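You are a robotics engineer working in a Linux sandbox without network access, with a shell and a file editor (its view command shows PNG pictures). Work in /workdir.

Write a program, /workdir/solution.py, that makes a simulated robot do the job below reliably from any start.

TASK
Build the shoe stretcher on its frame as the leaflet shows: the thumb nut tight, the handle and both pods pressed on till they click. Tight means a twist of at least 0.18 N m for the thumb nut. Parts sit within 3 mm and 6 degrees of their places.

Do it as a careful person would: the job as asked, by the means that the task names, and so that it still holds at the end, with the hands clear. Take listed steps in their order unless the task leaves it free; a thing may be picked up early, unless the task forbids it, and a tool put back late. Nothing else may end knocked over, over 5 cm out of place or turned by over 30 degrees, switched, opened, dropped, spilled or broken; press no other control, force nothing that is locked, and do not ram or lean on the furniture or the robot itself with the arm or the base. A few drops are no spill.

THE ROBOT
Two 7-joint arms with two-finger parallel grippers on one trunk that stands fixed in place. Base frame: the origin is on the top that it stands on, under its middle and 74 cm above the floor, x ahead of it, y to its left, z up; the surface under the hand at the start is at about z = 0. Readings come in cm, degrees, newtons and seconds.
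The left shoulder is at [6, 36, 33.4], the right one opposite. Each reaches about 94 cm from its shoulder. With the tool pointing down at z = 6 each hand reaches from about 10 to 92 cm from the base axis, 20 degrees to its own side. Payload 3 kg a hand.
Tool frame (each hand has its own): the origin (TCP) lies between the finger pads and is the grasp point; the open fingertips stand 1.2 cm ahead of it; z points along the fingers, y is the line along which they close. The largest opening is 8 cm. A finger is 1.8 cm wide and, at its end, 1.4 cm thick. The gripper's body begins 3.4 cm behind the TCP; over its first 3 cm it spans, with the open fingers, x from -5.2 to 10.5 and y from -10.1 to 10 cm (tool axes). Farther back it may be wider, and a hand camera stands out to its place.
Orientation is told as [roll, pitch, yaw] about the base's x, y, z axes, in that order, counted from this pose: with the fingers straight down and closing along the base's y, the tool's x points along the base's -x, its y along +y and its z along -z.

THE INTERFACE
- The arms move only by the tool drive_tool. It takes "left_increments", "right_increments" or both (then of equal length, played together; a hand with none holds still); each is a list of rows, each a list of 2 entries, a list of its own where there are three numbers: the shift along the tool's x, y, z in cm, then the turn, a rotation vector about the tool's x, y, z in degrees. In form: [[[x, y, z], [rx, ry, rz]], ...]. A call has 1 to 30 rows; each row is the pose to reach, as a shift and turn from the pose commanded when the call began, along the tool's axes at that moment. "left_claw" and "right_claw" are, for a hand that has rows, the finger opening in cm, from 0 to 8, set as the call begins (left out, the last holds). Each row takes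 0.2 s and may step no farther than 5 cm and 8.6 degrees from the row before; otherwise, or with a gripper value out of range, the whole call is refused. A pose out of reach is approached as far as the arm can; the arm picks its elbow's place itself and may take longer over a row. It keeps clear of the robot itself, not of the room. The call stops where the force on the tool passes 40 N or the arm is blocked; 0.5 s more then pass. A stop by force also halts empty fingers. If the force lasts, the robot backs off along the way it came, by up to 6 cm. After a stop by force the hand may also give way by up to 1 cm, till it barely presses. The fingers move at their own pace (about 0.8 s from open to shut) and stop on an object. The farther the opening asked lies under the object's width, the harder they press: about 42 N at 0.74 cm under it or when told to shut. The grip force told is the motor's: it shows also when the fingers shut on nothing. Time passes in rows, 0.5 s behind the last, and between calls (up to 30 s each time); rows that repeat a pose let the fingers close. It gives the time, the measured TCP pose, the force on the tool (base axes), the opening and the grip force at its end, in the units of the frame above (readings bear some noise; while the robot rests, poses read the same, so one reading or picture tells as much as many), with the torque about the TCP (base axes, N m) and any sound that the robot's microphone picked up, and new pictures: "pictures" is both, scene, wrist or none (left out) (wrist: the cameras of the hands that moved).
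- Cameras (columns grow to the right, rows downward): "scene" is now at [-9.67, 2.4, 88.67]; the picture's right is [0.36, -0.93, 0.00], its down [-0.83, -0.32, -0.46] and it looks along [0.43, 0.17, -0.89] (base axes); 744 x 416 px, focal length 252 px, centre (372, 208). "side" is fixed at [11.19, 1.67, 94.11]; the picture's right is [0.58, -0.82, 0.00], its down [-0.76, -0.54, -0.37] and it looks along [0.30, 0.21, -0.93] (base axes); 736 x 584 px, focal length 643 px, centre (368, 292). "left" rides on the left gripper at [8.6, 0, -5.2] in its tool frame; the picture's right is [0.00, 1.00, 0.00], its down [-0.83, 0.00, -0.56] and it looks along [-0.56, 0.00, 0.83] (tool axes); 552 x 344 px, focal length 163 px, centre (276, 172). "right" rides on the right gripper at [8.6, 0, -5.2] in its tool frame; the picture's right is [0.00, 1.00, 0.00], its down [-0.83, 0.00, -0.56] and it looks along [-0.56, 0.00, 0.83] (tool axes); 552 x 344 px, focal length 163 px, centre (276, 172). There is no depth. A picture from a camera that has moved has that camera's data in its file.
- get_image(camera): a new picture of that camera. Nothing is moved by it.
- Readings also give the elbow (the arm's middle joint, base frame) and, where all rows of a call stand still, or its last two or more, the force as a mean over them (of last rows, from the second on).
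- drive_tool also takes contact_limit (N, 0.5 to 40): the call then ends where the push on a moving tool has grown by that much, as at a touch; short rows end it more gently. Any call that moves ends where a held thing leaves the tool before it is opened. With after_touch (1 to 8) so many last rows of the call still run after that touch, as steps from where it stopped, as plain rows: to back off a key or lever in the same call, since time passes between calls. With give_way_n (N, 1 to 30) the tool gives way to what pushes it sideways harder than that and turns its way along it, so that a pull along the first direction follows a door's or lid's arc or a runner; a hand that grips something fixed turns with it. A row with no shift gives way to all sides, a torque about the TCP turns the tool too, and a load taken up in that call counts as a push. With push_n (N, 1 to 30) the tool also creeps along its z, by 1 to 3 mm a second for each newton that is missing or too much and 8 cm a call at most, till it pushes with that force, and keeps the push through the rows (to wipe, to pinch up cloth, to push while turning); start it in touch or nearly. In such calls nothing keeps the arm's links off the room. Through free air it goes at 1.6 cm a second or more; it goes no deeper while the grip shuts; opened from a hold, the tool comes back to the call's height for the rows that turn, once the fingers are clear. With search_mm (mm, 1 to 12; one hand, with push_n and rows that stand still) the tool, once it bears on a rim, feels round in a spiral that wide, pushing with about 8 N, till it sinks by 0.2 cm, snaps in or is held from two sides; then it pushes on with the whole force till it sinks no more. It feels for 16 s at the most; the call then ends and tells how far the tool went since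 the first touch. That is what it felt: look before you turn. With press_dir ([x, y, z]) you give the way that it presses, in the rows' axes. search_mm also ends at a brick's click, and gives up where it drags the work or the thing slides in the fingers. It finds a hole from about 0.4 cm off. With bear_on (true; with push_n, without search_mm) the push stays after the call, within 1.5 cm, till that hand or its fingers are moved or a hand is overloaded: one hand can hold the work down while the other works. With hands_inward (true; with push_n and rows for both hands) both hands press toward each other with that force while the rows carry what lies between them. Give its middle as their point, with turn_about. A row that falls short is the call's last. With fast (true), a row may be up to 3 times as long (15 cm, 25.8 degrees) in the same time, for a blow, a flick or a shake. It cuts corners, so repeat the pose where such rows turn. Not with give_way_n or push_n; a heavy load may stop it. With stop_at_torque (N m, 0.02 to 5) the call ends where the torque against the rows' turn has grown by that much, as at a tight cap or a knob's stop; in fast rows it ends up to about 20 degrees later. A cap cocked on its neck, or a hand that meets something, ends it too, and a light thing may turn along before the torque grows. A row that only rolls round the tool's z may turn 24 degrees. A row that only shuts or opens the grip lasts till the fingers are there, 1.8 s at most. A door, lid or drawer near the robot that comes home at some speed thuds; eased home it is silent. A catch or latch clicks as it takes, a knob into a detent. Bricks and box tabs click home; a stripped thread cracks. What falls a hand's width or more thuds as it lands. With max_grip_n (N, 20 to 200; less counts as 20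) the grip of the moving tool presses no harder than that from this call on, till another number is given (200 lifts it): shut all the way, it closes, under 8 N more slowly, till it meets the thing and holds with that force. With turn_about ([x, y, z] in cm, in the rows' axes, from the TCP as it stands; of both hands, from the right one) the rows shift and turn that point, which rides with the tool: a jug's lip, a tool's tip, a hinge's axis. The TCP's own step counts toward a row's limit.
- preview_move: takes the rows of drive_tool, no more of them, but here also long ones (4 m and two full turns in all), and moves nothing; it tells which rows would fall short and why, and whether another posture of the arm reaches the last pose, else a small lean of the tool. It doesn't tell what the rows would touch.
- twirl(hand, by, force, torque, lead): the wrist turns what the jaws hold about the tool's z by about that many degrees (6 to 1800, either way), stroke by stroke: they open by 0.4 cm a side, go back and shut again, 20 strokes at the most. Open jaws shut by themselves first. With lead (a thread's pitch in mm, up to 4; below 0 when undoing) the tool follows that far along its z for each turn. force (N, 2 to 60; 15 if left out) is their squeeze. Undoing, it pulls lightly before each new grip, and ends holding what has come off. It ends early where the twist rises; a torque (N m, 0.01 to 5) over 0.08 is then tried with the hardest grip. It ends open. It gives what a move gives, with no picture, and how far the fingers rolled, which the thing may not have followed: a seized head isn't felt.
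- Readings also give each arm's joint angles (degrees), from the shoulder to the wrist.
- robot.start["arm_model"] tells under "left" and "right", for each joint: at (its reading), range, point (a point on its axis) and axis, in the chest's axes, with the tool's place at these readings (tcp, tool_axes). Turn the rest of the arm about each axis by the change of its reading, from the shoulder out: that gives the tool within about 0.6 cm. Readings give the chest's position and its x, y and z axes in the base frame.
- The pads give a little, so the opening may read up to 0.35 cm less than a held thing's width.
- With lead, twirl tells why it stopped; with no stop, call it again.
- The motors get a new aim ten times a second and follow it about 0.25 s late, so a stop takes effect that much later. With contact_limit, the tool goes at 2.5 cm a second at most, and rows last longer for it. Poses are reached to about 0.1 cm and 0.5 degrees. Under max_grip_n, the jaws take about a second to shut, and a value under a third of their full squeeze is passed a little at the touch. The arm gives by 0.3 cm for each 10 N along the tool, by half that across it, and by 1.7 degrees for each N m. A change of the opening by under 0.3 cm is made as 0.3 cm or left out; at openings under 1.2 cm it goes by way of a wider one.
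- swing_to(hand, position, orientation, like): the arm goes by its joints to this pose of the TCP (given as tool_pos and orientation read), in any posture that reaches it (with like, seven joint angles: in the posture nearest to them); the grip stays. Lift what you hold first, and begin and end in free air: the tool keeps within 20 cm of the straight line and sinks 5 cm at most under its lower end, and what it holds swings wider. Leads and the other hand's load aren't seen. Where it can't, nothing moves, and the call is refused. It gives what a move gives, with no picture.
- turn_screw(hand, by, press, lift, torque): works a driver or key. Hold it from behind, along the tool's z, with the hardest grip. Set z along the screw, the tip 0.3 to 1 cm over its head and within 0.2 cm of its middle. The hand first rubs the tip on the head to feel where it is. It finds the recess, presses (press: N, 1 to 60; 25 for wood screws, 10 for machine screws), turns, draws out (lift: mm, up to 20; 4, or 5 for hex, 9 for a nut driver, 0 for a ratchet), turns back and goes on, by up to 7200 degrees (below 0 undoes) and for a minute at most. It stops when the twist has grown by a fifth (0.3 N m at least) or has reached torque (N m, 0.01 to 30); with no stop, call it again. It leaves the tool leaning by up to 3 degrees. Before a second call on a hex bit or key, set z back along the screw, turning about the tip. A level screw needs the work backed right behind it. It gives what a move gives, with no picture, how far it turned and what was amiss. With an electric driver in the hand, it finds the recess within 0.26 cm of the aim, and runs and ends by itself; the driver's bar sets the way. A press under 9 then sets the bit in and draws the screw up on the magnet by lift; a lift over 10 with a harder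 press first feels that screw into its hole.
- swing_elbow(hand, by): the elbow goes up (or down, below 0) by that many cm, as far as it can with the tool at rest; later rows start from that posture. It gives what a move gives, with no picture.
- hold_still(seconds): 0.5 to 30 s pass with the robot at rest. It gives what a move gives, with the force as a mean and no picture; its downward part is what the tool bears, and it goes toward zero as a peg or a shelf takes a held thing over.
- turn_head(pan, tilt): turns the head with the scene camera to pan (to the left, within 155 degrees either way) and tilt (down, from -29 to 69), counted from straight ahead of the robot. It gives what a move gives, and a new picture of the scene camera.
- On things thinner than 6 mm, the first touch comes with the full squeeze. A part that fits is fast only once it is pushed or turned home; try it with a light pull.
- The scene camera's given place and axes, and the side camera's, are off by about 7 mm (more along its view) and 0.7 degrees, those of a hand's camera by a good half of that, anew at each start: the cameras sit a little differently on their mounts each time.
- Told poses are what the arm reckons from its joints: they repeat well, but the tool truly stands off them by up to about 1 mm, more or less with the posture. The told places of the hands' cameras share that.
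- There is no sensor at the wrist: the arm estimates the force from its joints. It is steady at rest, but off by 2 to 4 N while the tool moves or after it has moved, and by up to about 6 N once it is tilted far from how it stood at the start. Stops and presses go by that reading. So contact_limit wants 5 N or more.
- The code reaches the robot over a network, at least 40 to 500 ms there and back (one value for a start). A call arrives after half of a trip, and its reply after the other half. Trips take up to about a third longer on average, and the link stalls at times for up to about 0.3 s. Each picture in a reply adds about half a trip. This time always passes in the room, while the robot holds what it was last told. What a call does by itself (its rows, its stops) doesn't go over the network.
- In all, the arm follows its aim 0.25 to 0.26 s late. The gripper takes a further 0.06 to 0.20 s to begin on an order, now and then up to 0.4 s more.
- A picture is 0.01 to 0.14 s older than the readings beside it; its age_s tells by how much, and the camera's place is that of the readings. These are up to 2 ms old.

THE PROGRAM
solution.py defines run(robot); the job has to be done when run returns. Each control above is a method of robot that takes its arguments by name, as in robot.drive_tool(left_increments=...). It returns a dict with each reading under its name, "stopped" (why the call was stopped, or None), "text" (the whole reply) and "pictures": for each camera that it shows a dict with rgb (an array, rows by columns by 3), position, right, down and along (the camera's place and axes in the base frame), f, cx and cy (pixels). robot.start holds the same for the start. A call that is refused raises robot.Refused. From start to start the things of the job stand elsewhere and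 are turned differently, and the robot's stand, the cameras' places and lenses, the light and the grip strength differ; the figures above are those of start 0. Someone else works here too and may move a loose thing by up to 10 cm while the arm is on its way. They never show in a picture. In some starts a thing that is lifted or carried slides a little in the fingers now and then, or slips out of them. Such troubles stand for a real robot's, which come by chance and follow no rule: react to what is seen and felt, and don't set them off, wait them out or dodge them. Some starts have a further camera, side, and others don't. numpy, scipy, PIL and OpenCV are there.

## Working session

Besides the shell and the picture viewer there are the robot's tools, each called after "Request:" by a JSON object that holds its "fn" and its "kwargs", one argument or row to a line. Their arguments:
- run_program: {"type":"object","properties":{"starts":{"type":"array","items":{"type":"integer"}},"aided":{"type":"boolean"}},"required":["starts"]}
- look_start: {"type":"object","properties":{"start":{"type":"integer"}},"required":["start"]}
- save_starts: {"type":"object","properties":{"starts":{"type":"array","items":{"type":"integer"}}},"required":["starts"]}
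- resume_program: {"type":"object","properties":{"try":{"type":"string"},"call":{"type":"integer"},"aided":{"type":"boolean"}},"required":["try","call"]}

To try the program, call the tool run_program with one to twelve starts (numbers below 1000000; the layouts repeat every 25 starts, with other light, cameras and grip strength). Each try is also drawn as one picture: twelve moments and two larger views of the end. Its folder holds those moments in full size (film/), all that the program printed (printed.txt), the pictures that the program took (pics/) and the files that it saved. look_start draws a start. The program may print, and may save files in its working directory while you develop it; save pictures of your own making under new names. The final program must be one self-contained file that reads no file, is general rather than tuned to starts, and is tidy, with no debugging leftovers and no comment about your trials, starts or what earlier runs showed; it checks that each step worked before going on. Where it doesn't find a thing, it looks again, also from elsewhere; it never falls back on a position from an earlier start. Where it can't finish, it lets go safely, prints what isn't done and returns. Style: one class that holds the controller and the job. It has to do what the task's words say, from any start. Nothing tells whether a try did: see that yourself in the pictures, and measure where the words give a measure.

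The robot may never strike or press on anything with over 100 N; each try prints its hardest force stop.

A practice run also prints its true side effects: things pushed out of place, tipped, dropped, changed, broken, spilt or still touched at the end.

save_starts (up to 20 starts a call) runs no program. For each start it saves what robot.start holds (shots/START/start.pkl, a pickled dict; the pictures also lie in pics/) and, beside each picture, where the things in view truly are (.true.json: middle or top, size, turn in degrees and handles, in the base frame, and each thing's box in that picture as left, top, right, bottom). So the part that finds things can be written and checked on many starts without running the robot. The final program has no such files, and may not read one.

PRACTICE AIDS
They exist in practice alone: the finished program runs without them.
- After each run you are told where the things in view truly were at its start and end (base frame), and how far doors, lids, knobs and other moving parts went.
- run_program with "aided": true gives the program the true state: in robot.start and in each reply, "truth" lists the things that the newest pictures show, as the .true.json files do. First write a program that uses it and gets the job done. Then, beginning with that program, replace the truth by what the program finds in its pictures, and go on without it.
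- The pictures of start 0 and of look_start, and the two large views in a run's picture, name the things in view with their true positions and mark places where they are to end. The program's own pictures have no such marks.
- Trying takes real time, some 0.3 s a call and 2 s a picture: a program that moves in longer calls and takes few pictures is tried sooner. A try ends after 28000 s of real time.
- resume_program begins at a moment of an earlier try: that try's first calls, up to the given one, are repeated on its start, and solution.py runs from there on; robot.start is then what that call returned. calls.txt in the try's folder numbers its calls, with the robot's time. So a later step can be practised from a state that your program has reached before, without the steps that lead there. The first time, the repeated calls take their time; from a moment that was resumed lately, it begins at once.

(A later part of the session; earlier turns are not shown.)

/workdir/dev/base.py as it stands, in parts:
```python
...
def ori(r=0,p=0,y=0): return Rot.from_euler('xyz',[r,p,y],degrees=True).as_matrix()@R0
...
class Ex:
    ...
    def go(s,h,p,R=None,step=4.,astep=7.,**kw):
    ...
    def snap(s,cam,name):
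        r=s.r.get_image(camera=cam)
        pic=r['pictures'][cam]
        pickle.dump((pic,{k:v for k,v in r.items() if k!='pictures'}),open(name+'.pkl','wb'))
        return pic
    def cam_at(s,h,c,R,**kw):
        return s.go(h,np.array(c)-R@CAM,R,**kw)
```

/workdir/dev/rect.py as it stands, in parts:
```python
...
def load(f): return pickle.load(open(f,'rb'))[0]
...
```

View /workdir/pics/v1.png

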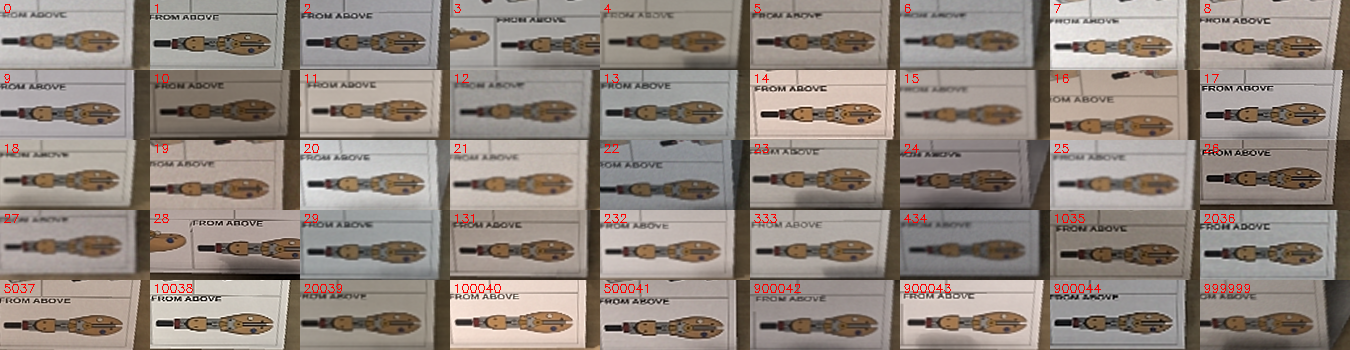

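```bash
cd /workdir; cat > dev/ba.py <<'E'
import numpy as np, cv2, pickle, glob, sys, time
from scipy.spatial.transform import Rotation as Rot
from scipy.optimize import least_squares
def camRT(c):
    R=np.stack([c['right'],c['down'],c['along']],1); u,s,vt=np.linalg.svd(R)
    return u@vt,np.array(c['position'],float)
def feats(c):
    g=cv2.cvtColor(c['rgb'],cv2.COLOR_RGB2GRAY)
    k,d=cv2.SIFT_create(contrastThreshold=0.012,enable_precise_upscale=True).detectAndCompute(g,None)
    p=np.array([q.pt for q in k]); sz=np.array([q.size for q in k])
    ok=(sz<12)&~((p[:,1]>205)&(abs(p[:,0]-276)>35)&(abs(p[:,0]-276)<215))
    return p[ok],d[ok]
def rays(c,p,x):
    R,t=camRT(c)
    q=(p+0.5-[c['cx'],c['cy']])/(c['f']*(1+x[6]))
    q=q*(1+x[7]*(q**2).sum(1,keepdims=True))
    d=np.c_[q,np.ones(len(p))]@(R@Rot.from_rotvec(x[3:6],degrees=True).as_matrix()).T
    return t+R@x[:3],d/np.linalg.norm(d,axis=1,keepdims=True)
def gap(ca,cb,pa,pb,x,pts=False):
    oa,da=rays(ca,pa,x); ob,db=rays(cb,pb,x)
    n=np.cross(da,db); nn=np.linalg.norm(n,axis=1)+1e-9; w=ob-oa
    sa=(np.cross(w,db)*n).sum(1)/nn**2; sb=(np.cross(w,da)*n).sum(1)/nn**2
    e=(n@w)/nn/np.hypot(sa,sb)*163
    if pts: return e,sa,sb,(oa+da*sa[:,None]+ob+db*sb[:,None])/2,nn
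    return e
def matches(C):
    F=[feats(c) for c in C]; M=[]; x=np.zeros(8)
    for i in range(len(C)):
        for j in range(i):
            if np.linalg.norm(np.array(C[i]['position'])-C[j]['position'])<3: continue
            m=cv2.BFMatcher().knnMatch(F[i][1],F[j][1],k=2)
            m=[a for a,b in m if a.distance<0.75*b.distance]
            if len(m)<5: continue
            pa=F[i][0][[a.queryIdx for a in m]]; pb=F[j][0][[a.trainIdx for a in m]]
            e,sa,sb,P,nn=gap(C[i],C[j],pa,pb,x,True)
            ok=(abs(e)<12)&(sa>4)&(sb>4)&(sa<70)&(sb<70)&(nn>0.1)&(P[:,2]>-3)
            if ok.sum()>=5: M.append((i,j,pa[ok],pb[ok]))
    return M
def solve(C,M,n=6):
    f=lambda y: np.concatenate([gap(C[i],C[j],pa,pb,np.r_[y,np.zeros(8-n)]) for i,j,pa,pb in M])
    y=np.zeros(n)
    for s in (2,.5): 
        r=least_squares(f,y,loss='cauchy',f_scale=s); y=r.x
    x=np.r_[y,np.zeros(8-n)]
    return x,r
if __name__=='__main__':
    fs=[f for f in sorted(glob.glob(sys.argv[1]+'/*.pkl')) if not f.split('/')[-1].startswith('g')]
    C=[pickle.load(open(f,'rb'))[0] for f in fs]
    M=matches(C); print(len(M),sum(len(m[2]) for m in M))
    for n in (8,6):
        x,r=solve(C,M,n); print(n,x.round(4),np.median(abs(r.fun)),np.sqrt(np.diag(np.linalg.inv(r.jac.T@r.jac))).round(4))
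    o=[gap(C[i],C[j],pa,pb,x,True) for i,j,pa,pb in M]
    P=np.vstack([a[3][(abs(a[0])<.7)&(a[1]<25)&(a[2]<25)] for a in o]); z=P[abs(P[:,2])<.5,2]
    print('table',np.median(z),len(z),np.percentile(z,[25,75]))
    np.save(sys.argv[1]+'/cal.npy',x)
E
time python3 dev/ba.py runs/005_start0
```

```text
126 1739
8 [-0.2117 -0.2081  0.5321 -0.2344  0.1743  0.2878 -0.0008  0.0006] 0.2071957981060676 [0.0265 0.0709 0.0983 0.0762 0.0719 0.049  0.003  0.0012]
6 [-0.2165 -0.2089  0.5157 -0.2375  0.1885  0.2841  0.      0.    ] 0.20830271834354447 [0.025  0.0707 0.0924 0.0749 0.0668 0.0486]
table 0.16240812137764893 284 [0.09905307 0.2354261 ]
real	0m27.498s
user	0m31.105s
sys	0m1.744s
```

```bash
cd /workdir; cat > dev/m.py <<'E'
import numpy as np, cv2, pickle
from scipy.spatial.transform import Rotation as Rot
from ba import camRT
class Cam:
    def __init__(s,f,cal,dz=0):
        c=pickle.load(open(f,'rb'))[0]; R,t=camRT(c)
        s.t=t+R@cal[:3]+[0,0,dz]; s.R=R@Rot.from_rotvec(cal[3:6],degrees=True).as_matrix(); s.f=c['f']; s.c=np.array([c['cx'],c['cy']])-.5; s.im=c['rgb'][:,:,::-1].copy()
    def proj(s,P):
        q=(np.asarray(P,float)-s.t)@s.R
        return s.c+s.f*q[...,:2]/q[...,2:]
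    def ray(s,u):
        d=s.R@np.r_[(np.array(u)-s.c)/s.f,1]; return s.t,d/np.linalg.norm(d)
def plane(cam,o,ex,ey,xr,yr,k=60,ticks=True):
    xs=np.arange(xr[0],xr[1],1/k); ys=np.arange(yr[1],yr[0],-1/k)
    X,Y=np.meshgrid(xs,ys)
    P=np.array(o)+X[...,None]*np.array(ex)+Y[...,None]*np.array(ey)
    uv=cam.proj(P).astype(np.float32)
    im=cv2.remap(cam.im,uv[...,0],uv[...,1],cv2.INTER_CUBIC)
    if ticks:
        for x in range(int(np.ceil(xr[0])),int(xr[1])+1):
            for y in range(int(np.ceil(yr[0])),int(yr[1])+1):
                p=(int(round((x-xr[0])*k)),int(round((yr[1]-y)*k)))
                cv2.drawMarker(im,p,(0,0,255) if x%5==0 and y%5==0 else (255,255,0),cv2.MARKER_CROSS,5,1)
            cv2.putText(im,str(x),(int((x-xr[0])*k)-5,10),0,.4,(0,255,255),1)
        for y in range(int(np.ceil(yr[0])),int(yr[1])+1): cv2.putText(im,str(y),(0,int((yr[1]-y)*k)+4),0,.4,(0,255,255),1)
    return im
def grid(ims,n):
    h=max(i.shape[0] for i in ims); w=max(i.shape[1] for i in ims)
    ims=[cv2.copyMakeBorder(i,0,h-i.shape[0],0,w-i.shape[1],cv2.BORDER_CONSTANT) for i in ims]
    while len(ims)%n: ims.append(ims[0]*0)
    return np.vstack([np.hstack(ims[i:i+n]) for i in range(0,len(ims),n)])
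def tri(rays):
    A=np.zeros((3,3));b=np.zeros(3)
    for o,d in rays:
        M=np.eye(3)-np.outer(d,d);A+=M;b+=M@o
    return np.linalg.solve(A,b)
E
python3 -c "
import sys; sys.path.insert(0,'dev')
from m import *
D='runs/005_start0/'; cal=np.load(D+'cal.npy')
C=lambda n: Cam(D+n+'.pkl',cal,-.16)
ims=[plane(C('fa2'),(36.5,14.8,1.4),(0,-1,0),(1,0,0),(-13,13),(-3.5,3.5),58),
plane(C('fb1'),(36.5,14.8,0),(0,-1,0),(0,0,1),(-13,13),(0,7.5),58)]
cv2.imwrite('pics/v1.png',grid(ims,1))
"
```

```text
(no output)
```

View /workdir/pics/v1.png

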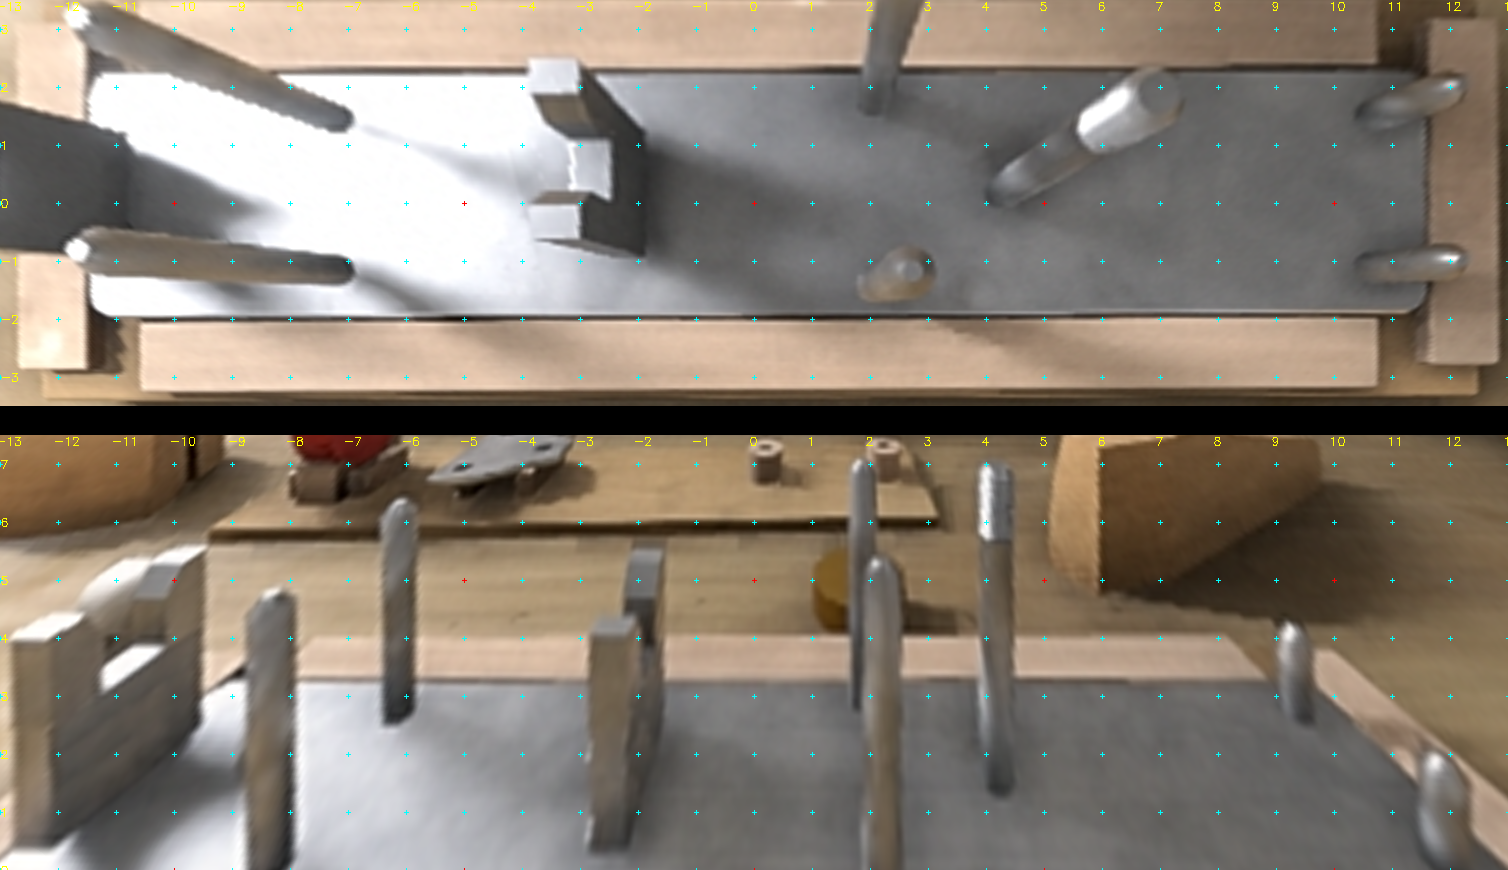

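```bash
cd /workdir; cat dev/base.py > solution.py; cat >> solution.py <<'E'
def run(robot):
    e=Ex(robot)
    e.go('left',[40,50,35],ori())
    def view(name,t,yaw,h,back,pitch=0,hand='right'):
        c=np.array([t[0]-back*np.cos(np.radians(yaw)),t[1]-back*np.sin(np.radians(yaw)),h])
        e.cam_at(hand,c,ori(0,pitch,yaw)); e.snap(hand,name)
    t=(25,-5.7)
    e.go('right',[35,-5,25],ori())
    view('rt_top',t,-30,15,0)
    view('rt_a',t,-30,9,11,-25)
    view('rt_b',t,15,9,12,-25)
    view('rt_top2',t,15,15,0,20)
    view('rt_c',t,59,10,14,-20)
    view('rt_top3',t,59,15,3)
    view('rt_d',t,105,11,12,-15)
    view('rt_top4',t,149,15,0)
    view('rt_e',t,149,12,10,0)
    view('rt_top5',t,90,15,0)
    t=(47.7,0)
    view('lt_top',t,30,16,3)
    view('lt_a',t,30,9,11,-25)
    view('lt_b',t,75,10,13,-15)
    view('lt_top2',t,100,16,3)
    t=(25.7,26.8)
    view('sp_a',(24.2,21),90,14,3)
    view('sp_b',t,90,14,3)
    view('sp_c',(28,38),90,12,7)
    view('sp_d',(28,38),140,12,5)
    view('sp_e',t,140,14,5)
    view('fr_a',(36.5,20),90,14,4)
    view('fr_b',(36.5,10),90,14,6)
    view('pod_a',(35,32),90,12,3)
    e.go('right',[35,0,25],ori(0,0,90))
    e.go('left',[40,35,25],ori())
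    e.go('right',[40,18,26],ori(0,-56,90))
    e.go('left',[40,29,27],ori()); e.snap('right','g0')
    e.go('left',[40,29,27],ori(),left_claw=0); robot.hold_still(seconds=1); e.snap('right','g1')
    e.go('left',[40,29,27],ori(0,0,-90),left_claw=8); e.snap('right','g2')
    e.go('left',[40,29,27],ori(0,0,-90),left_claw=1.6); robot.hold_still(seconds=1); e.snap('right','g3')
E
```

```text
(no output)
```

Request:
{"fn": "run_program", "kwargs": {
  "starts": [0]
}}

```text
start 0: the program ran to its end; ended at 82 s after 59 calls; force stops 0; side effects: none; picture: runs/007_start0/film.png
truly, at the start (base frame, cm): left toe half middle [47.7, 0.0, 2.2], turned -60.0 degrees; right toe half middle [25.0, -5.7, 2.2], turned -121.0 degrees; heel block middle [48.6, 41.9, 2.2], turned -63.0 degrees; cone spindle middle [25.7, 26.8, 2.6], turned 77.0 degrees; knurled wheel middle [48.7, 32.0, 3.4], turned 92.0 degrees; yoke plate middle [48.9, 25.6, 1.8], turned -88.0 degrees; thumb nut middle [42.0, 12.6, 0.7], turned -20.0 degrees; stretcher handle middle [28.7, 40.2, 2.6], turned 77.0 degrees; white bunion pod middle [42.1, 32.7, 0.8], turned -110.0 degrees; blue bunion pod middle [34.9, 31.9, 0.8], turned 176.0 degrees; leaflet middle [64.6, 17.0, 13.3], turned -90.0 degrees; green strap middle [43.5, 61.5, 0.4]; green strap end middle [53.3, 61.6, 0.6], turned -90.0 degrees; green strap end middle [33.7, 61.6, 0.6], turned -90.0 degrees; stretcher frame middle [36.5, 14.8, 4.0], turned -90.0 degrees; fittings board middle [49.0, 22.0, 1.0], turned -88.0 degrees
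truly, at the end (base frame, cm): left toe half middle [47.7, 0.0, 2.2], turned -60.0 degrees; right toe half middle [25.0, -5.7, 2.2], turned -121.0 degrees; heel block middle [48.6, 41.9, 2.2], turned -63.0 degrees; cone spindle middle [25.7, 26.8, 2.6], turned 77.0 degrees; knurled wheel middle [48.7, 32.0, 3.4], turned 92.0 degrees; yoke plate middle [48.9, 25.6, 1.8], turned -88.0 degrees; thumb nut middle [42.0, 12.6, 0.7], turned -20.0 degrees; stretcher handle middle [28.7, 40.2, 2.6], turned 77.0 degrees; white bunion pod middle [42.1, 32.7, 0.8], turned -110.0 degrees; blue bunion pod middle [34.9, 31.9, 0.8], turned 176.0 degrees; stretcher frame middle [36.5, 14.8, 4.0], turned -90.0 degrees; fittings board middle [49.0, 22.0, 1.0], turned -88.0 degrees; leaflet middle [64.6, 17.0, 13.3], turned -90.0 degrees; spindle rest middle [26.5, 30.3, 1.2], turned -103.0 degrees; green strap middle [43.5, 61.5, 0.4]; green strap end middle [33.7, 61.6, 0.6], turned -90.0 degrees
go right [25.7 32.4  8.8] None 3.47 clock: 48.1
left_tool_pos: [40.05, 49.96, 35.01]
left_orientation: [0.0, -0.1, 0.2]
left_ft_force: [-1.3, 1.4, 0.1]
left_moment: [-0.23, -0.06, 0.2]
left_opening: 7.99
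left_grip_force: 0.1
left_joint angles: [-21.2, -33.1, -1.0, 148.0, -0.5, 65.1, -21.6]
left_elbow: [-3.69, 32.4, 64.39]
right_tool_p
go right [28.  39.6  6.8] None 11.21 clock: 49.6
left_tool_pos: [40.04, 49.96, 35.01]
left_orientation: [-0.1, -0.1, 0.2]
left_ft_force: [-1.4, 1.4, 0.1]
left_moment: [-0.23, -0.07, 0.19]
left_opening: 7.99
left_grip_force: 0.1
left_joint angles: [-21.2, -33.1, -1.0, 148.0, -0.5, 65.1, -21.6]
left_elbow: [-3.69, 32.4, 64.39]
right_tool
go right [25.2 40.3  6.8] None 11.48 clock: 51.0
left_tool_pos: [40.04, 49.96, 35.01]
left_orientation: [-0.1, -0.1, 0.2]
left_ft_force: [-1.4, 1.3, 0.2]
left_moment: [-0.22, -0.07, 0.19]
left_opening: 7.99
left_grip_force: 0.0
left_joint angles: [-21.2, -33.1, -1.0, 148.0, -0.5, 65.1, -21.7]
left_elbow: [-3.69, 32.4, 64.39]
right_tool
```

```bash
cd /workdir; python3 dev/ba.py runs/007_start0 || ls runs
```

```text
43 479
8 [-0.2136  0.071  -0.1648  0.4401 -0.1824 -0.0049  0.0037  0.001 ] 0.4070461712052589 [0.0484 0.1344 0.2269 0.2746 0.156  0.1303 0.0101 0.0026]
6 [-0.2143  0.0967 -0.1471  0.5156 -0.1722 -0.0165  0.      0.    ] 0.39649641780024913 [0.0491 0.1169 0.195  0.1725 0.1566 0.1251]
table 0.28918125660460614 83 [0.22929151 0.35341751]
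```

```bash
cd /workdir; python3 -c "
import sys; sys.path.insert(0,'dev')
from m import *
D='runs/007_start0/'; cal=np.load(D+'cal.npy')
C=lambda n: Cam(D+n+'.pkl',cal,-.29)
ims=[plane(C('g0'),(40,24.3,27),(-1,0,0),(0,0,1),(-8,12),(-2,14),30),
plane(C('g2'),(40,28.1,27),(-1,0,0),(0,0,1),(-12,12),(-2,14),30),
plane(C('g1'),(40,28.3,27),(-1,0,0),(0,0,1),(-8,12),(-2,12),30),
plane(C('g3'),(40,28.1,27),(-1,0,0),(0,0,1),(-6,6),(-2,5),60)]
cv2.imwrite('pics/v1.png',grid(ims,2))
"
```

```text
(no output)
```

View /workdir/pics/v1.png

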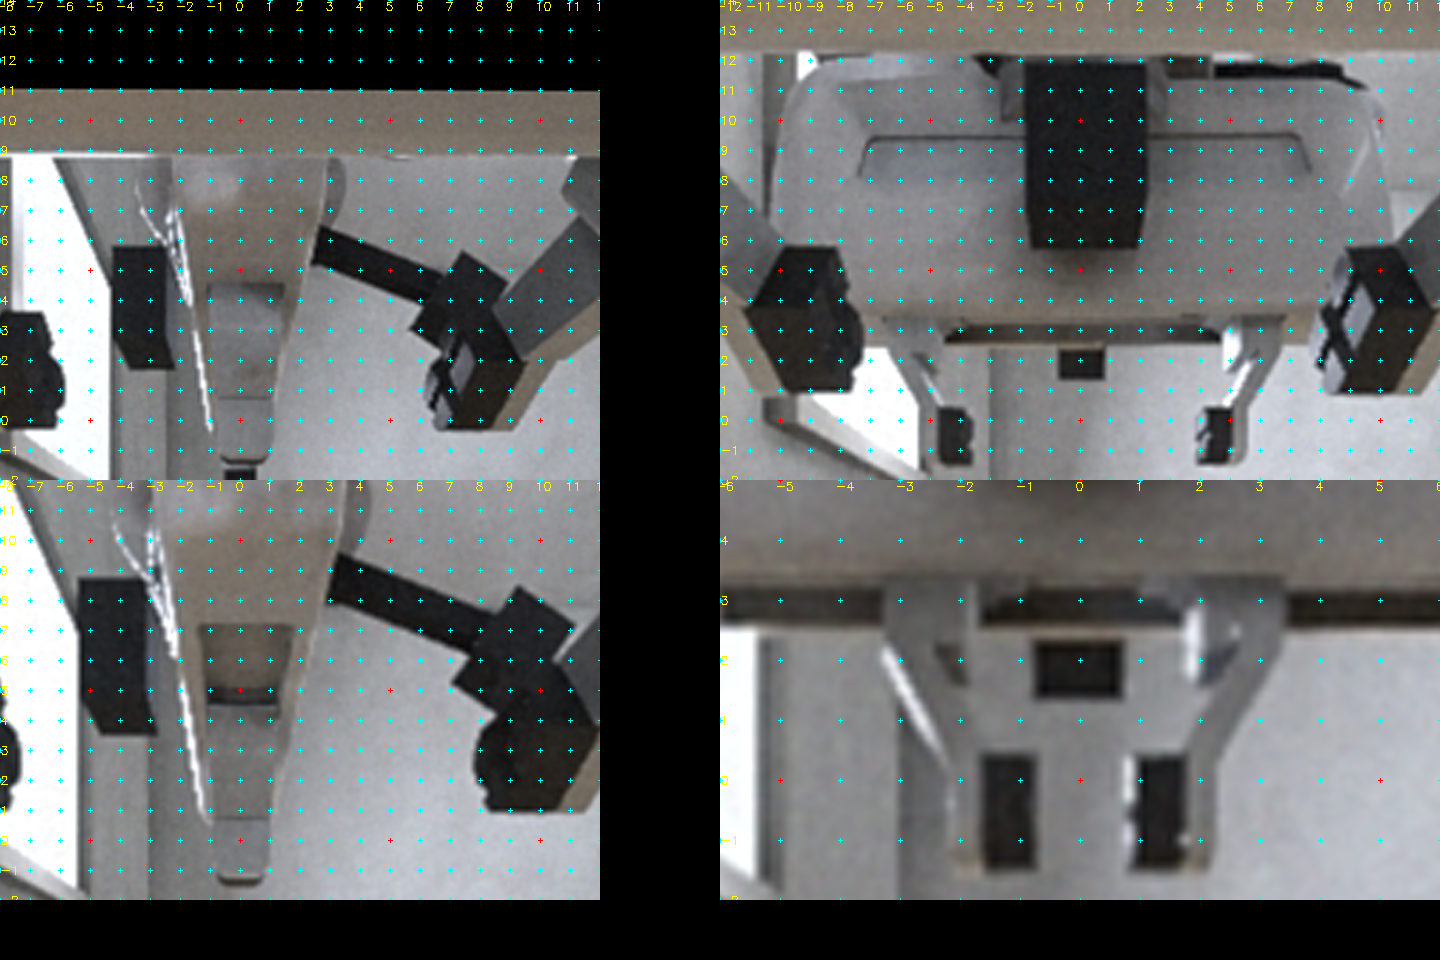

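```bash
cd /workdir; python3 -c "
import sys; sys.path.insert(0,'dev')
from m import *
D='runs/007_start0/'; cal=np.load(D+'cal.npy'); cal[:3]+=.29*np.array([0,-.56,.83])
C=lambda n: Cam(D+n+'.pkl',cal)
def ax(y): y=np.radians(y); return np.array([np.cos(y),np.sin(y),0]),np.array([-np.sin(y),np.cos(y),0])
ex,ey=ax(-60); o=np.array([47.7,0,0]); ez=np.array([0,0,1.])
ims=[plane(C('lt_a'),o-1.9*ey,ex,ez,(-7.5,7.5),(-.5,5.5),50),plane(C('lt_top'),o+4.4*ez,ex,ey,(-7.5,7.5),(-3,3),50)]
ex,ey=ax(-121); o=np.array([25,-5.7,0])
ims+=[plane(C('rt_a'),o-0*ey,ex,ez,(-7.5,7.5),(-1.5,5.5),50),plane(C('rt_top'),o+2.8*ez,ex,ey,(-8,7.5),(-3,3),48)]
ims+=[plane(C('rt_e'),o+1.9*ey,ex,ez,(-7.5,7.5),(-.5,5.5),50),plane(C('rt_top4'),o+0*ez,ex,ey,(-8,7.5),(-3,3),48)]
cv2.imwrite('pics/v1.png',grid(ims,2))
"
```

```text
(no output)
```

View /workdir/pics/v1.png

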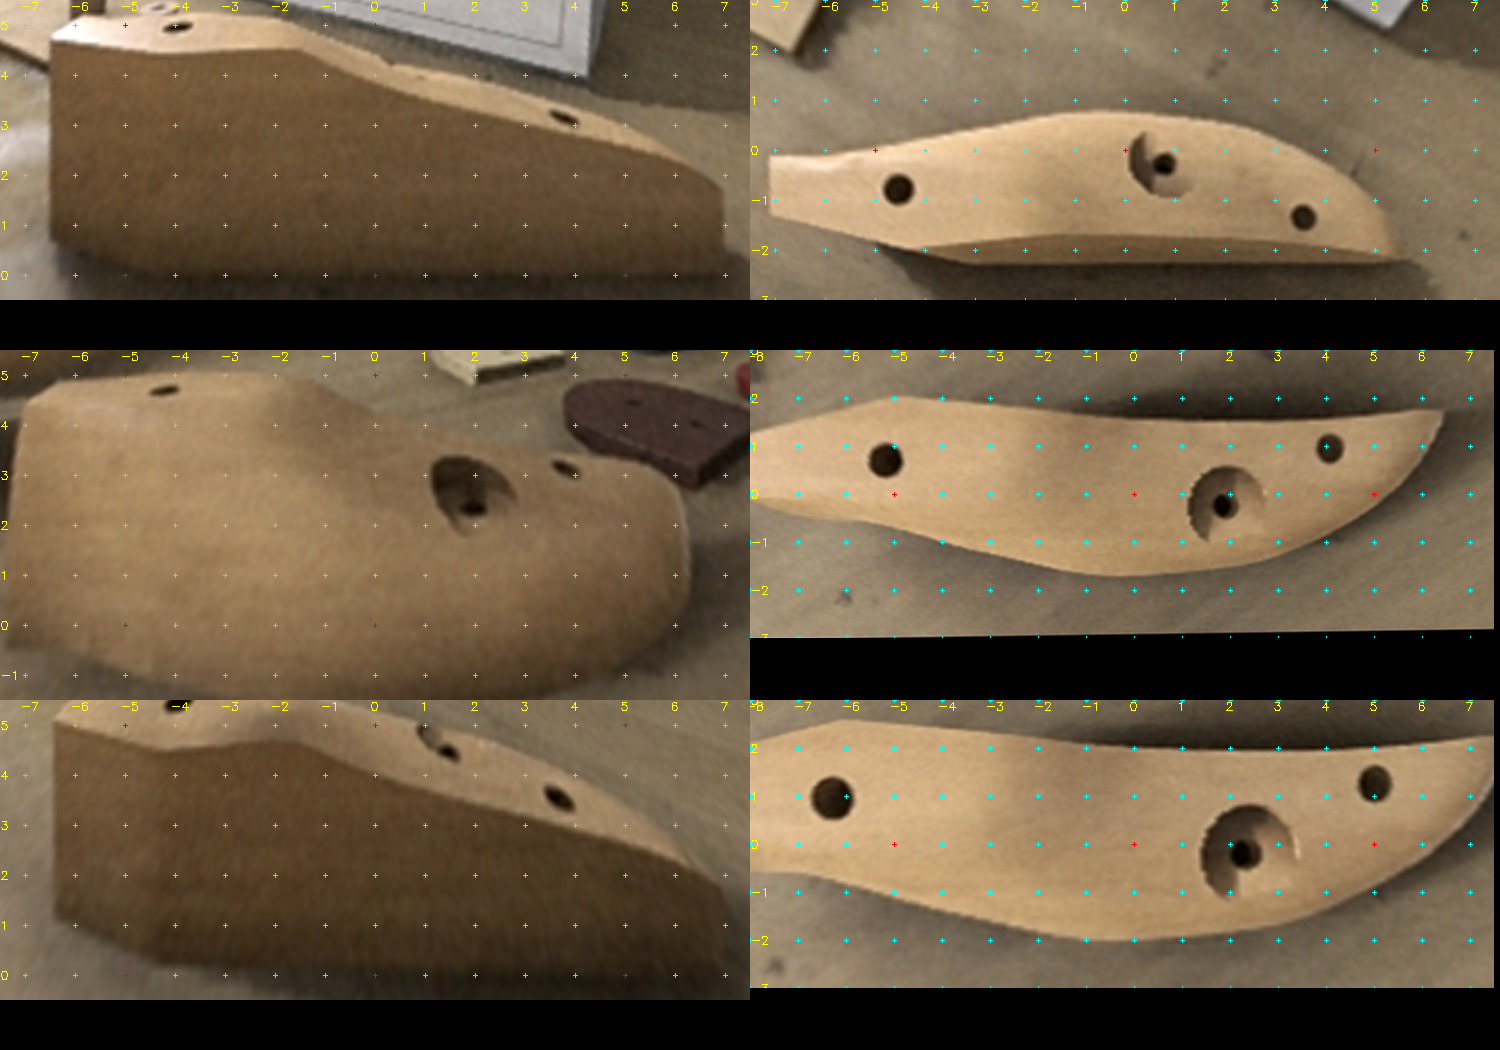

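```bash
cd /workdir; cat > dev/geo.py <<'E'
import numpy as np, cv2
from scipy.spatial.transform import Rotation as Rot

def unit(v):
    return v / (np.linalg.norm(v, axis=-1, keepdims=True) + 1e-12)

def pose(shift=(0, 0, 0), roll=0, pitch=0, yaw=0):
    T = np.eye(4)
    T[:3, :3] = Rot.from_euler("xyz", [roll, pitch, yaw], degrees=True).as_matrix()
    T[:3, 3] = shift
    return T

def nudge(d):
    T = np.eye(4)
    T[:3, :3] = Rot.from_rotvec(d[3:6], degrees=True).as_matrix()
    T[:3, 3] = d[:3]
    return T

def carry(T, points):
    return np.asarray(points, float) @ T[:3, :3].T + T[:3, 3]

inv = np.linalg.inv

def lathe(profile, at=(0, 0, 0), sides=20):
    a = np.arange(sides) * 2 * np.pi / sides
    return np.array([np.c_[r * np.cos(a), r * np.sin(a), np.full(sides, z)] for r, z in profile]) + at

def along_x(rings):
    return rings[..., [2, 0, 1]]

def prism(outline, low, high):
    return np.array([np.c_[outline, np.broadcast_to(z, len(outline))] for z in (low, high)], float)

def box(x0, x1, y0, y1, z0, z1):
    return prism([(x0, y0), (x1, y0), (x1, y1), (x0, y1)], z0, z1)

def rim(x, y, radius, height):
    ring = lathe([(radius, 0)], (x, y, 0), 16)[0]
    ring[:, 2] = height(ring[:, 0], ring[:, 1]) if callable(height) else height
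    return ring

class Shape:
    def __init__(self, solids, rims=(), spacing=0.35):
        tris, edges = [], []
        for k, rings in enumerate(solids):
            ends = [np.broadcast_to(r.mean(0), r.shape)[None] for r in (rings[0], rings[-1])]
            grid = np.concatenate([ends[0], rings, ends[1]])
            turn = np.roll(grid, -1, 1)
            if (np.cross(turn[1:] - grid[:-1], grid[1:] - turn[:-1]) * grid[1:]).sum() < 0:
                flip = -1
            else:
                flip = 1
            normal = flip * unit(np.cross(turn[1:] - grid[:-1], grid[1:] - turn[:-1]))
            for corners in ((grid[:-1], turn[:-1], turn[1:]), (grid[:-1], turn[1:], grid[1:])):
                tris.append(np.stack(corners[::flip], 2).reshape(-1, 3, 3))
            for edge in ((grid[1:-1], turn[1:-1], normal[:-1], normal[1:]),
                         (grid[1:-2], grid[2:-1], normal[1:-1], np.roll(normal, 1, 1)[1:-1])):
                e = np.concatenate(edge, 2).reshape(-1, 12)
                edges.append(np.c_[e, np.zeros(len(e)), np.full(len(e), k)])
        for k, ring in enumerate(rims):
            turn = np.roll(ring, -1, 0)
            normal = np.broadcast_to(unit(np.cross(ring - ring.mean(0), turn - ring).sum(0)), ring.shape)
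            edges.append(np.c_[ring, turn, normal, normal, np.ones(len(ring)), np.full(len(ring), -1 - k)])
        tris, e = np.concatenate(tris), np.concatenate(edges)
        self.all_edges = e
        self.tris = tris[np.linalg.norm(np.cross(tris[:, 1] - tris[:, 0], tris[:, 2] - tris[:, 0]), axis=1) > 1e-6]
        length = np.linalg.norm(e[:, 3:6] - e[:, :3], axis=1)
        count = np.where(length > 1e-4, np.ceil(length / spacing), 0).astype(int)
        share = np.concatenate([(np.arange(n) + 0.5) / n for n in count if n])[:, None]
        self.idx, self.share = np.repeat(np.arange(len(e)), count), share
        e = np.repeat(e, count, 0)
        self.point = e[:, :3] * (1 - share) + e[:, 3:6] * share
        self.tangent = unit(e[:, 3:6] - e[:, :3])
        self.length = np.repeat(length / np.maximum(count, 1), count)
        self.sides = e[:, 6:12].reshape(-1, 2, 3)
        self.is_rim = e[:, 12] > 0
        self.tag = e[:, 13]
        self.crease = self.is_rim | ((self.sides[:, 0] * self.sides[:, 1]).sum(1) < 0.55)

    def seen_from(self, eye, covers=None):
        facing = (self.sides * unit(eye - self.point)[:, None]).sum(2)
        outline = facing[:, 0] * facing[:, 1] < 0
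        index = np.flatnonzero(outline | (self.crease & (facing.min(1) > np.where(self.is_rim, 0.3, 0.1))))
        tris = self.tris if covers is None else np.concatenate([self.tris, covers])
        slack = np.where(self.is_rim[index], 0.5, 0.25)
        return index[~hidden(eye, self.point[index], tris, slack)]

def hidden(eye, points, tris, slack=0.25):
    t = (tris - eye).astype(np.float32)
    normal = np.cross(t[:, 1] - t[:, 0], t[:, 2] - t[:, 0])
    depth = (normal * t[:, 0]).sum(1)
    t, normal, depth = t[depth < 0], normal[depth < 0], depth[depth < 0]
    ray = points - eye
    ray = (ray * (1 - slack / np.linalg.norm(ray, axis=1))[:, None]).astype(np.float32)
    hit = ray @ normal.T < depth
    for i in range(3):
        hit &= ray @ np.cross(t[:, i], t[:, (i + 1) % 3]).T < 0
    return hit.any(1)
E
cat > dev/gfit.py <<'E'
import sys,pickle; sys.path.insert(0,'/workdir/dev')
from geo import *
from m import Cam,grid
from scipy.optimize import least_squares
def getcam(run,n,dz):
    cal=np.load(f'/workdir/runs/{run}/cal.npy'); cal[:3]+=dz*np.array([0,-.56,.83])
    c=Cam(f'/workdir/runs/{run}/{n}.pkl',cal); c.log=np.log(c.im.astype(np.float32)+25); c.name=n
    return c
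L=lambda n:getcam('005_start0',n,.16)
Rr=lambda n:getcam('007_start0',n,.29)
def search(cam,uv,nrm,reach):
    s=np.arange(-reach-1.5,reach+1.51,.5); tan=nrm[:,::-1]*[1,-1]
    prof=0
    for k in (-1,0,1):
        q=(uv[:,None]+s[None,:,None]*nrm[:,None]+k*.8*tan[:,None]).astype(np.float32)
        prof=prof+cv2.remap(cam.log,q[...,0],q[...,1],cv2.INTER_CUBIC,borderMode=cv2.BORDER_REPLICATE)/3
    prof=np.exp(prof)/100
    d=prof[:,2:]-prof[:,:-2]; s=s[1:-1]
    g=np.sqrt((d**2).sum(2)/3+4*((d-d.mean(2,keepdims=True))**2).sum(2)/3)
    pk=(g[:,1:-1]>=g[:,:-2])&(g[:,1:-1]>g[:,2:])
    sc=pk*np.sqrt(g[:,1:-1])*np.exp(-.5*(s[1:-1]/(.8*reach))**2)
    i=sc.argmax(1)+1; r=np.arange(len(i)); a,b,c=g[r,i-1],g[r,i],g[r,i+1]
    off=s[i]+.5*np.clip(.5*(a-c)/(a-2*b+c-1e-9),-.5,.5)
    return off,b*(sc.max(1)>0)
def gfit(build,P,free,obs,reaches=(6,4,3,2,2,1.5),sig=.3,vs=.06,out=None,s=3,n=3,fingers=True):
    """obs: list of (cam, key of pose); P: dict of params (floats or lists); build(P,key)->(solids,rims,T)"""
    P={k:np.array(v,float) for k,v in P.items()}; P0={k:v.copy() for k,v in P.items()}
    sl={};k=0
    for f in free: sl[f]=slice(k,k+P[f].size); k+=P[f].size
    N=k; x=np.r_[np.concatenate([P[f].ravel() for f in free]),np.zeros(3*len(obs))]; x0=x.copy()
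    sg=np.r_[np.concatenate([np.full(P[f].size,3. if f.startswith('T') else sig) for f in free]),np.full(3*len(obs),vs)]
    def getP(x):
        Q=dict(P); Q.update({f:x[sl[f]].reshape(P[f].shape) for f in free}); return Q
    keys=sorted({o[1] for o in obs})
    def shapes(x):
        Q=getP(x); r={}
        for key in keys:
            so,ri,T=build(Q,key); r[key]=(Shape(so,ri),T)
        return r
    for reach in reaches:
        S=shapes(x); M=[]
        for j,(cam,key) in enumerate(obs):
            sh,T=S[key]; dv=x[N+3*j:N+3*j+3]
            i=sh.seen_from(carry(inv(T),cam.t-dv))
            W=carry(T,sh.point[i])+dv; ok=((W-cam.t)@cam.R[:,2])>2; i=i[ok];W=W[ok]
            uv=cam.proj(W); t=cam.proj(W+.05*sh.tangent[i]@T[:3,:3].T)-uv
            ln=np.linalg.norm(t,axis=1)/.05*sh.length[i]
            ok=(uv>4).all(1)&(uv[:,0]<548)&(uv[:,1]<325)&(ln>.5)
            if fingers: ok&=~((uv[:,1]>215)&(abs(uv[:,0]-276)>55)&(abs(uv[:,0]-276)<100+(uv[:,1]-215)*.8))
            i,uv,t,ln=i[ok],uv[ok],unit(t[ok]),ln[ok]; nr=t[:,::-1]*[1,-1]
            if len(i)==0: M.append(None); continue
            off,g=search(cam,uv,nr,reach); w=np.sqrt(np.clip(g/.12,0,1)**2*np.minimum(ln,4)/4)
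            M.append((sh.idx[i],sh.share[i],uv+off[:,None]*nr,nr,w,uv))
        def res(x,S=None):
            S=S or shapes(x); r=[]
            for j,((cam,key),m) in enumerate(zip(obs,M)):
                if m is None: continue
                sh,T=S[key]; e=sh.all_edges[m[0]]; p=e[:,:3]*(1-m[1])+e[:,3:6]*m[1]
                r.append(((cam.proj(carry(T,p)+x[N+3*j:N+3*j+3])-m[2])*m[3]).sum(1))
            return np.concatenate(r)
        r0=res(x,S); J=np.stack([(res(x+np.eye(len(x))[k]*1e-3,S if k>=N else None)-r0)/1e-3 for k in range(len(x))],1)
        w0=np.concatenate([m[4] for m in M if m is not None]); dx=np.zeros(len(x))
        for it in range(8):
            r=r0+J@dx; w=w0**2/(1+(r/(.25*reach))**2)**(1 if it<3 else 2)
            H=J.T@(J*w[:,None])+np.diag(1/sg**2); dx=np.linalg.solve(H,-J.T@(w*r0)-(x-x0)/sg**2)
        x=x+dx
    print('med res',np.median(abs(r[w0>.5])).round(3),'n',len(r))
    sd=np.sqrt(np.diag(inv(H))); Q=getP(x)
    for f in free: print(f,'=',np.round(Q[f],3).tolist(),'±',np.round(sd[sl[f]].max(),2))
    if out:
        ims=[]
        for (cam,key),m in zip(obs,M):
            if m is None: continue
            uv=m[5]; lo=np.maximum(uv.min(0).astype(int)-8,0); hi=uv.max(0).astype(int)+8
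            k=min(s,(1500/n)/(hi[0]-lo[0]),330/(hi[1]-lo[1]))
            im=cv2.resize(cam.im[lo[1]:hi[1],lo[0]:hi[0]],None,fx=k,fy=k,interpolation=cv2.INTER_CUBIC)
            for p,w in zip(uv,m[4]): cv2.circle(im,tuple(np.round(((p-lo+.5)*k-.5)*8).astype(int)),8,(0,255,0) if w>.4 else (255,0,255),-1,cv2.LINE_AA,3)
            ims.append(im[::-1,::-1])
        cv2.imwrite(out,grid(ims,n))
    return Q
E
cat > dev/g_toe.py <<'E'
from gfit import *
from scipy.interpolate import PchipInterpolator as PI
XS=np.array([-7,-5.8,-4.5,-3,-1.7,-.8,.3,1.8,3.2,4.5,5.6,6.4,7])
def build(P,key):
    side=1 if key=='L' else -1
    xs=XS.copy(); xs[0]=P['x0']; xs[-1]=P['x1']; xs[2]=P['xc']
    H=P['H'];W=P['W']; yin=np.r_[P['ch'],P['ch']*(xs[2]-xs[1])/(xs[2]-xs[0]),np.zeros(len(xs)-2)]
    n=np.interp(xs,[-7,-4.5,-1.7,2,7],P['n']); a=np.radians(np.linspace(0,90,9))
    rings=[]
    for x,h,w,y0,e in zip(xs,H,W,yin,n):
        zb=P['zb']*h
        y=y0+(w-y0)*np.abs(np.cos(a))**(2/e); z=zb+(h-zb)*np.sin(a)**(2/e)
        yz=np.r_[[[y0,0],[y0+(w-y0)*(1-P['ub']),0],[y0+(w-y0)*(1-P['ub']*.3),zb*.45]],np.c_[y,z]]
        rings.append(np.c_[np.full(len(yz),x),side*yz[:,0],yz[:,1]])
    rims=[]
    for k in ('h1','h2','h3','h4'):
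        x,y,z,r,sx,sy=P[k]
        if k=='h4': continue
        rims.append(rim(x,side*y,r,lambda X,Y:z+sx*(X-x)+sy*(side*Y-y)))
    T=P['T'+key]
    return [np.array(rings)],rims,pose((T[0],T[1],0),yaw=T[2])@pose((0,-1.9*side,0))
P=dict(x0=-7,x1=7,xc=-4.5,ch=.7,H=[4.4,4.4,4.4,4.4,4.4,4.1,3.72,3.35,3.02,2.7,2.4,2.05,1.7],W=[1.9,2.05,2.45,3.1,3.55,3.75,3.8,3.7,3.35,2.7,1.9,1.1,.2],
 n=[8,6,3.5,3,3],zb=.25,ub=.08,h1=[-4.45,.9,4.4,.29,0,0],h2=[4.15,.8,2.75,.29,-.22,-.08],h3=[1.9,2.1,2.45,.26,0,0],h4=[0]*6,TL=[47.7,0,-60],TR=[25,-5.7,-121])
obs=[(L(n),'L') for n in ['lt0','lt1','lt2']]+[(L(n),'R') for n in ['rt0','rt1','rt2']]+[(Rr(n),'R') for n in 'rt_top rt_a rt_b rt_top2 rt_c rt_top3 rt_d rt_top4 rt_e rt_top5'.split()]+[(Rr(n),'L') for n in 'lt_top lt_a lt_b lt_top2'.split()]
Q=gfit(build,P,['TL','TR'],obs,reaches=(8,5,3),vs=.1)
Q=gfit(build,Q,['TL','TR','x1','xc','ch','H','W','n','zb','ub','h1','h2','h3'],obs,vs=.1,out='/workdir/pics/v1.png',n=5)
pickle.dump(Q,open('/workdir/dev/toe.pk','wb'))
E
cd dev; time python3 g_toe.py
```

```text
med res 0.773 n 3071
TL = [47.787, 0.007, -59.994] ± 0.08
TR = [24.929, -5.616, -120.808] ± 0.07
med res 0.207 n 3174
TL = [47.798, -0.031, -59.787] ± 0.11
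TR = [24.953, -5.66, -120.862] ± 0.12
x1 = 6.993 ± 0.04
xc = -4.418 ± 0.06
ch = 0.671 ± 0.02
H = [4.463, 4.447, 4.45, 4.429, 4.188, 3.839, 3.53, 3.32, 2.96, 2.672, 2.403, 2.096, 1.67] ± 0.07
W = [2.073, 2.166, 2.582, 3.067, 3.522, 3.689, 3.694, 3.588, 3.35, 2.8, 2.149, 1.387, 0.323] ± 0.11
n = [7.992, 5.978, 3.08, 2.568, 2.964] ± 0.29
zb = 0.005 ± 0.01
ub = 0.08 ± 0.3
h1 = [-4.452, 1.133, 4.451, 0.314, 0.051, -0.012] ± 0.08
h2 = [4.121, 0.791, 2.618, 0.31, -0.191, -0.148] ± 0.09
h3 = [1.949, 2.002, 2.46, 0.259, 0.022, -0.009] ± 0.26
real	0m10.953s
user	0m11.424s
sys	0m0.677s
```

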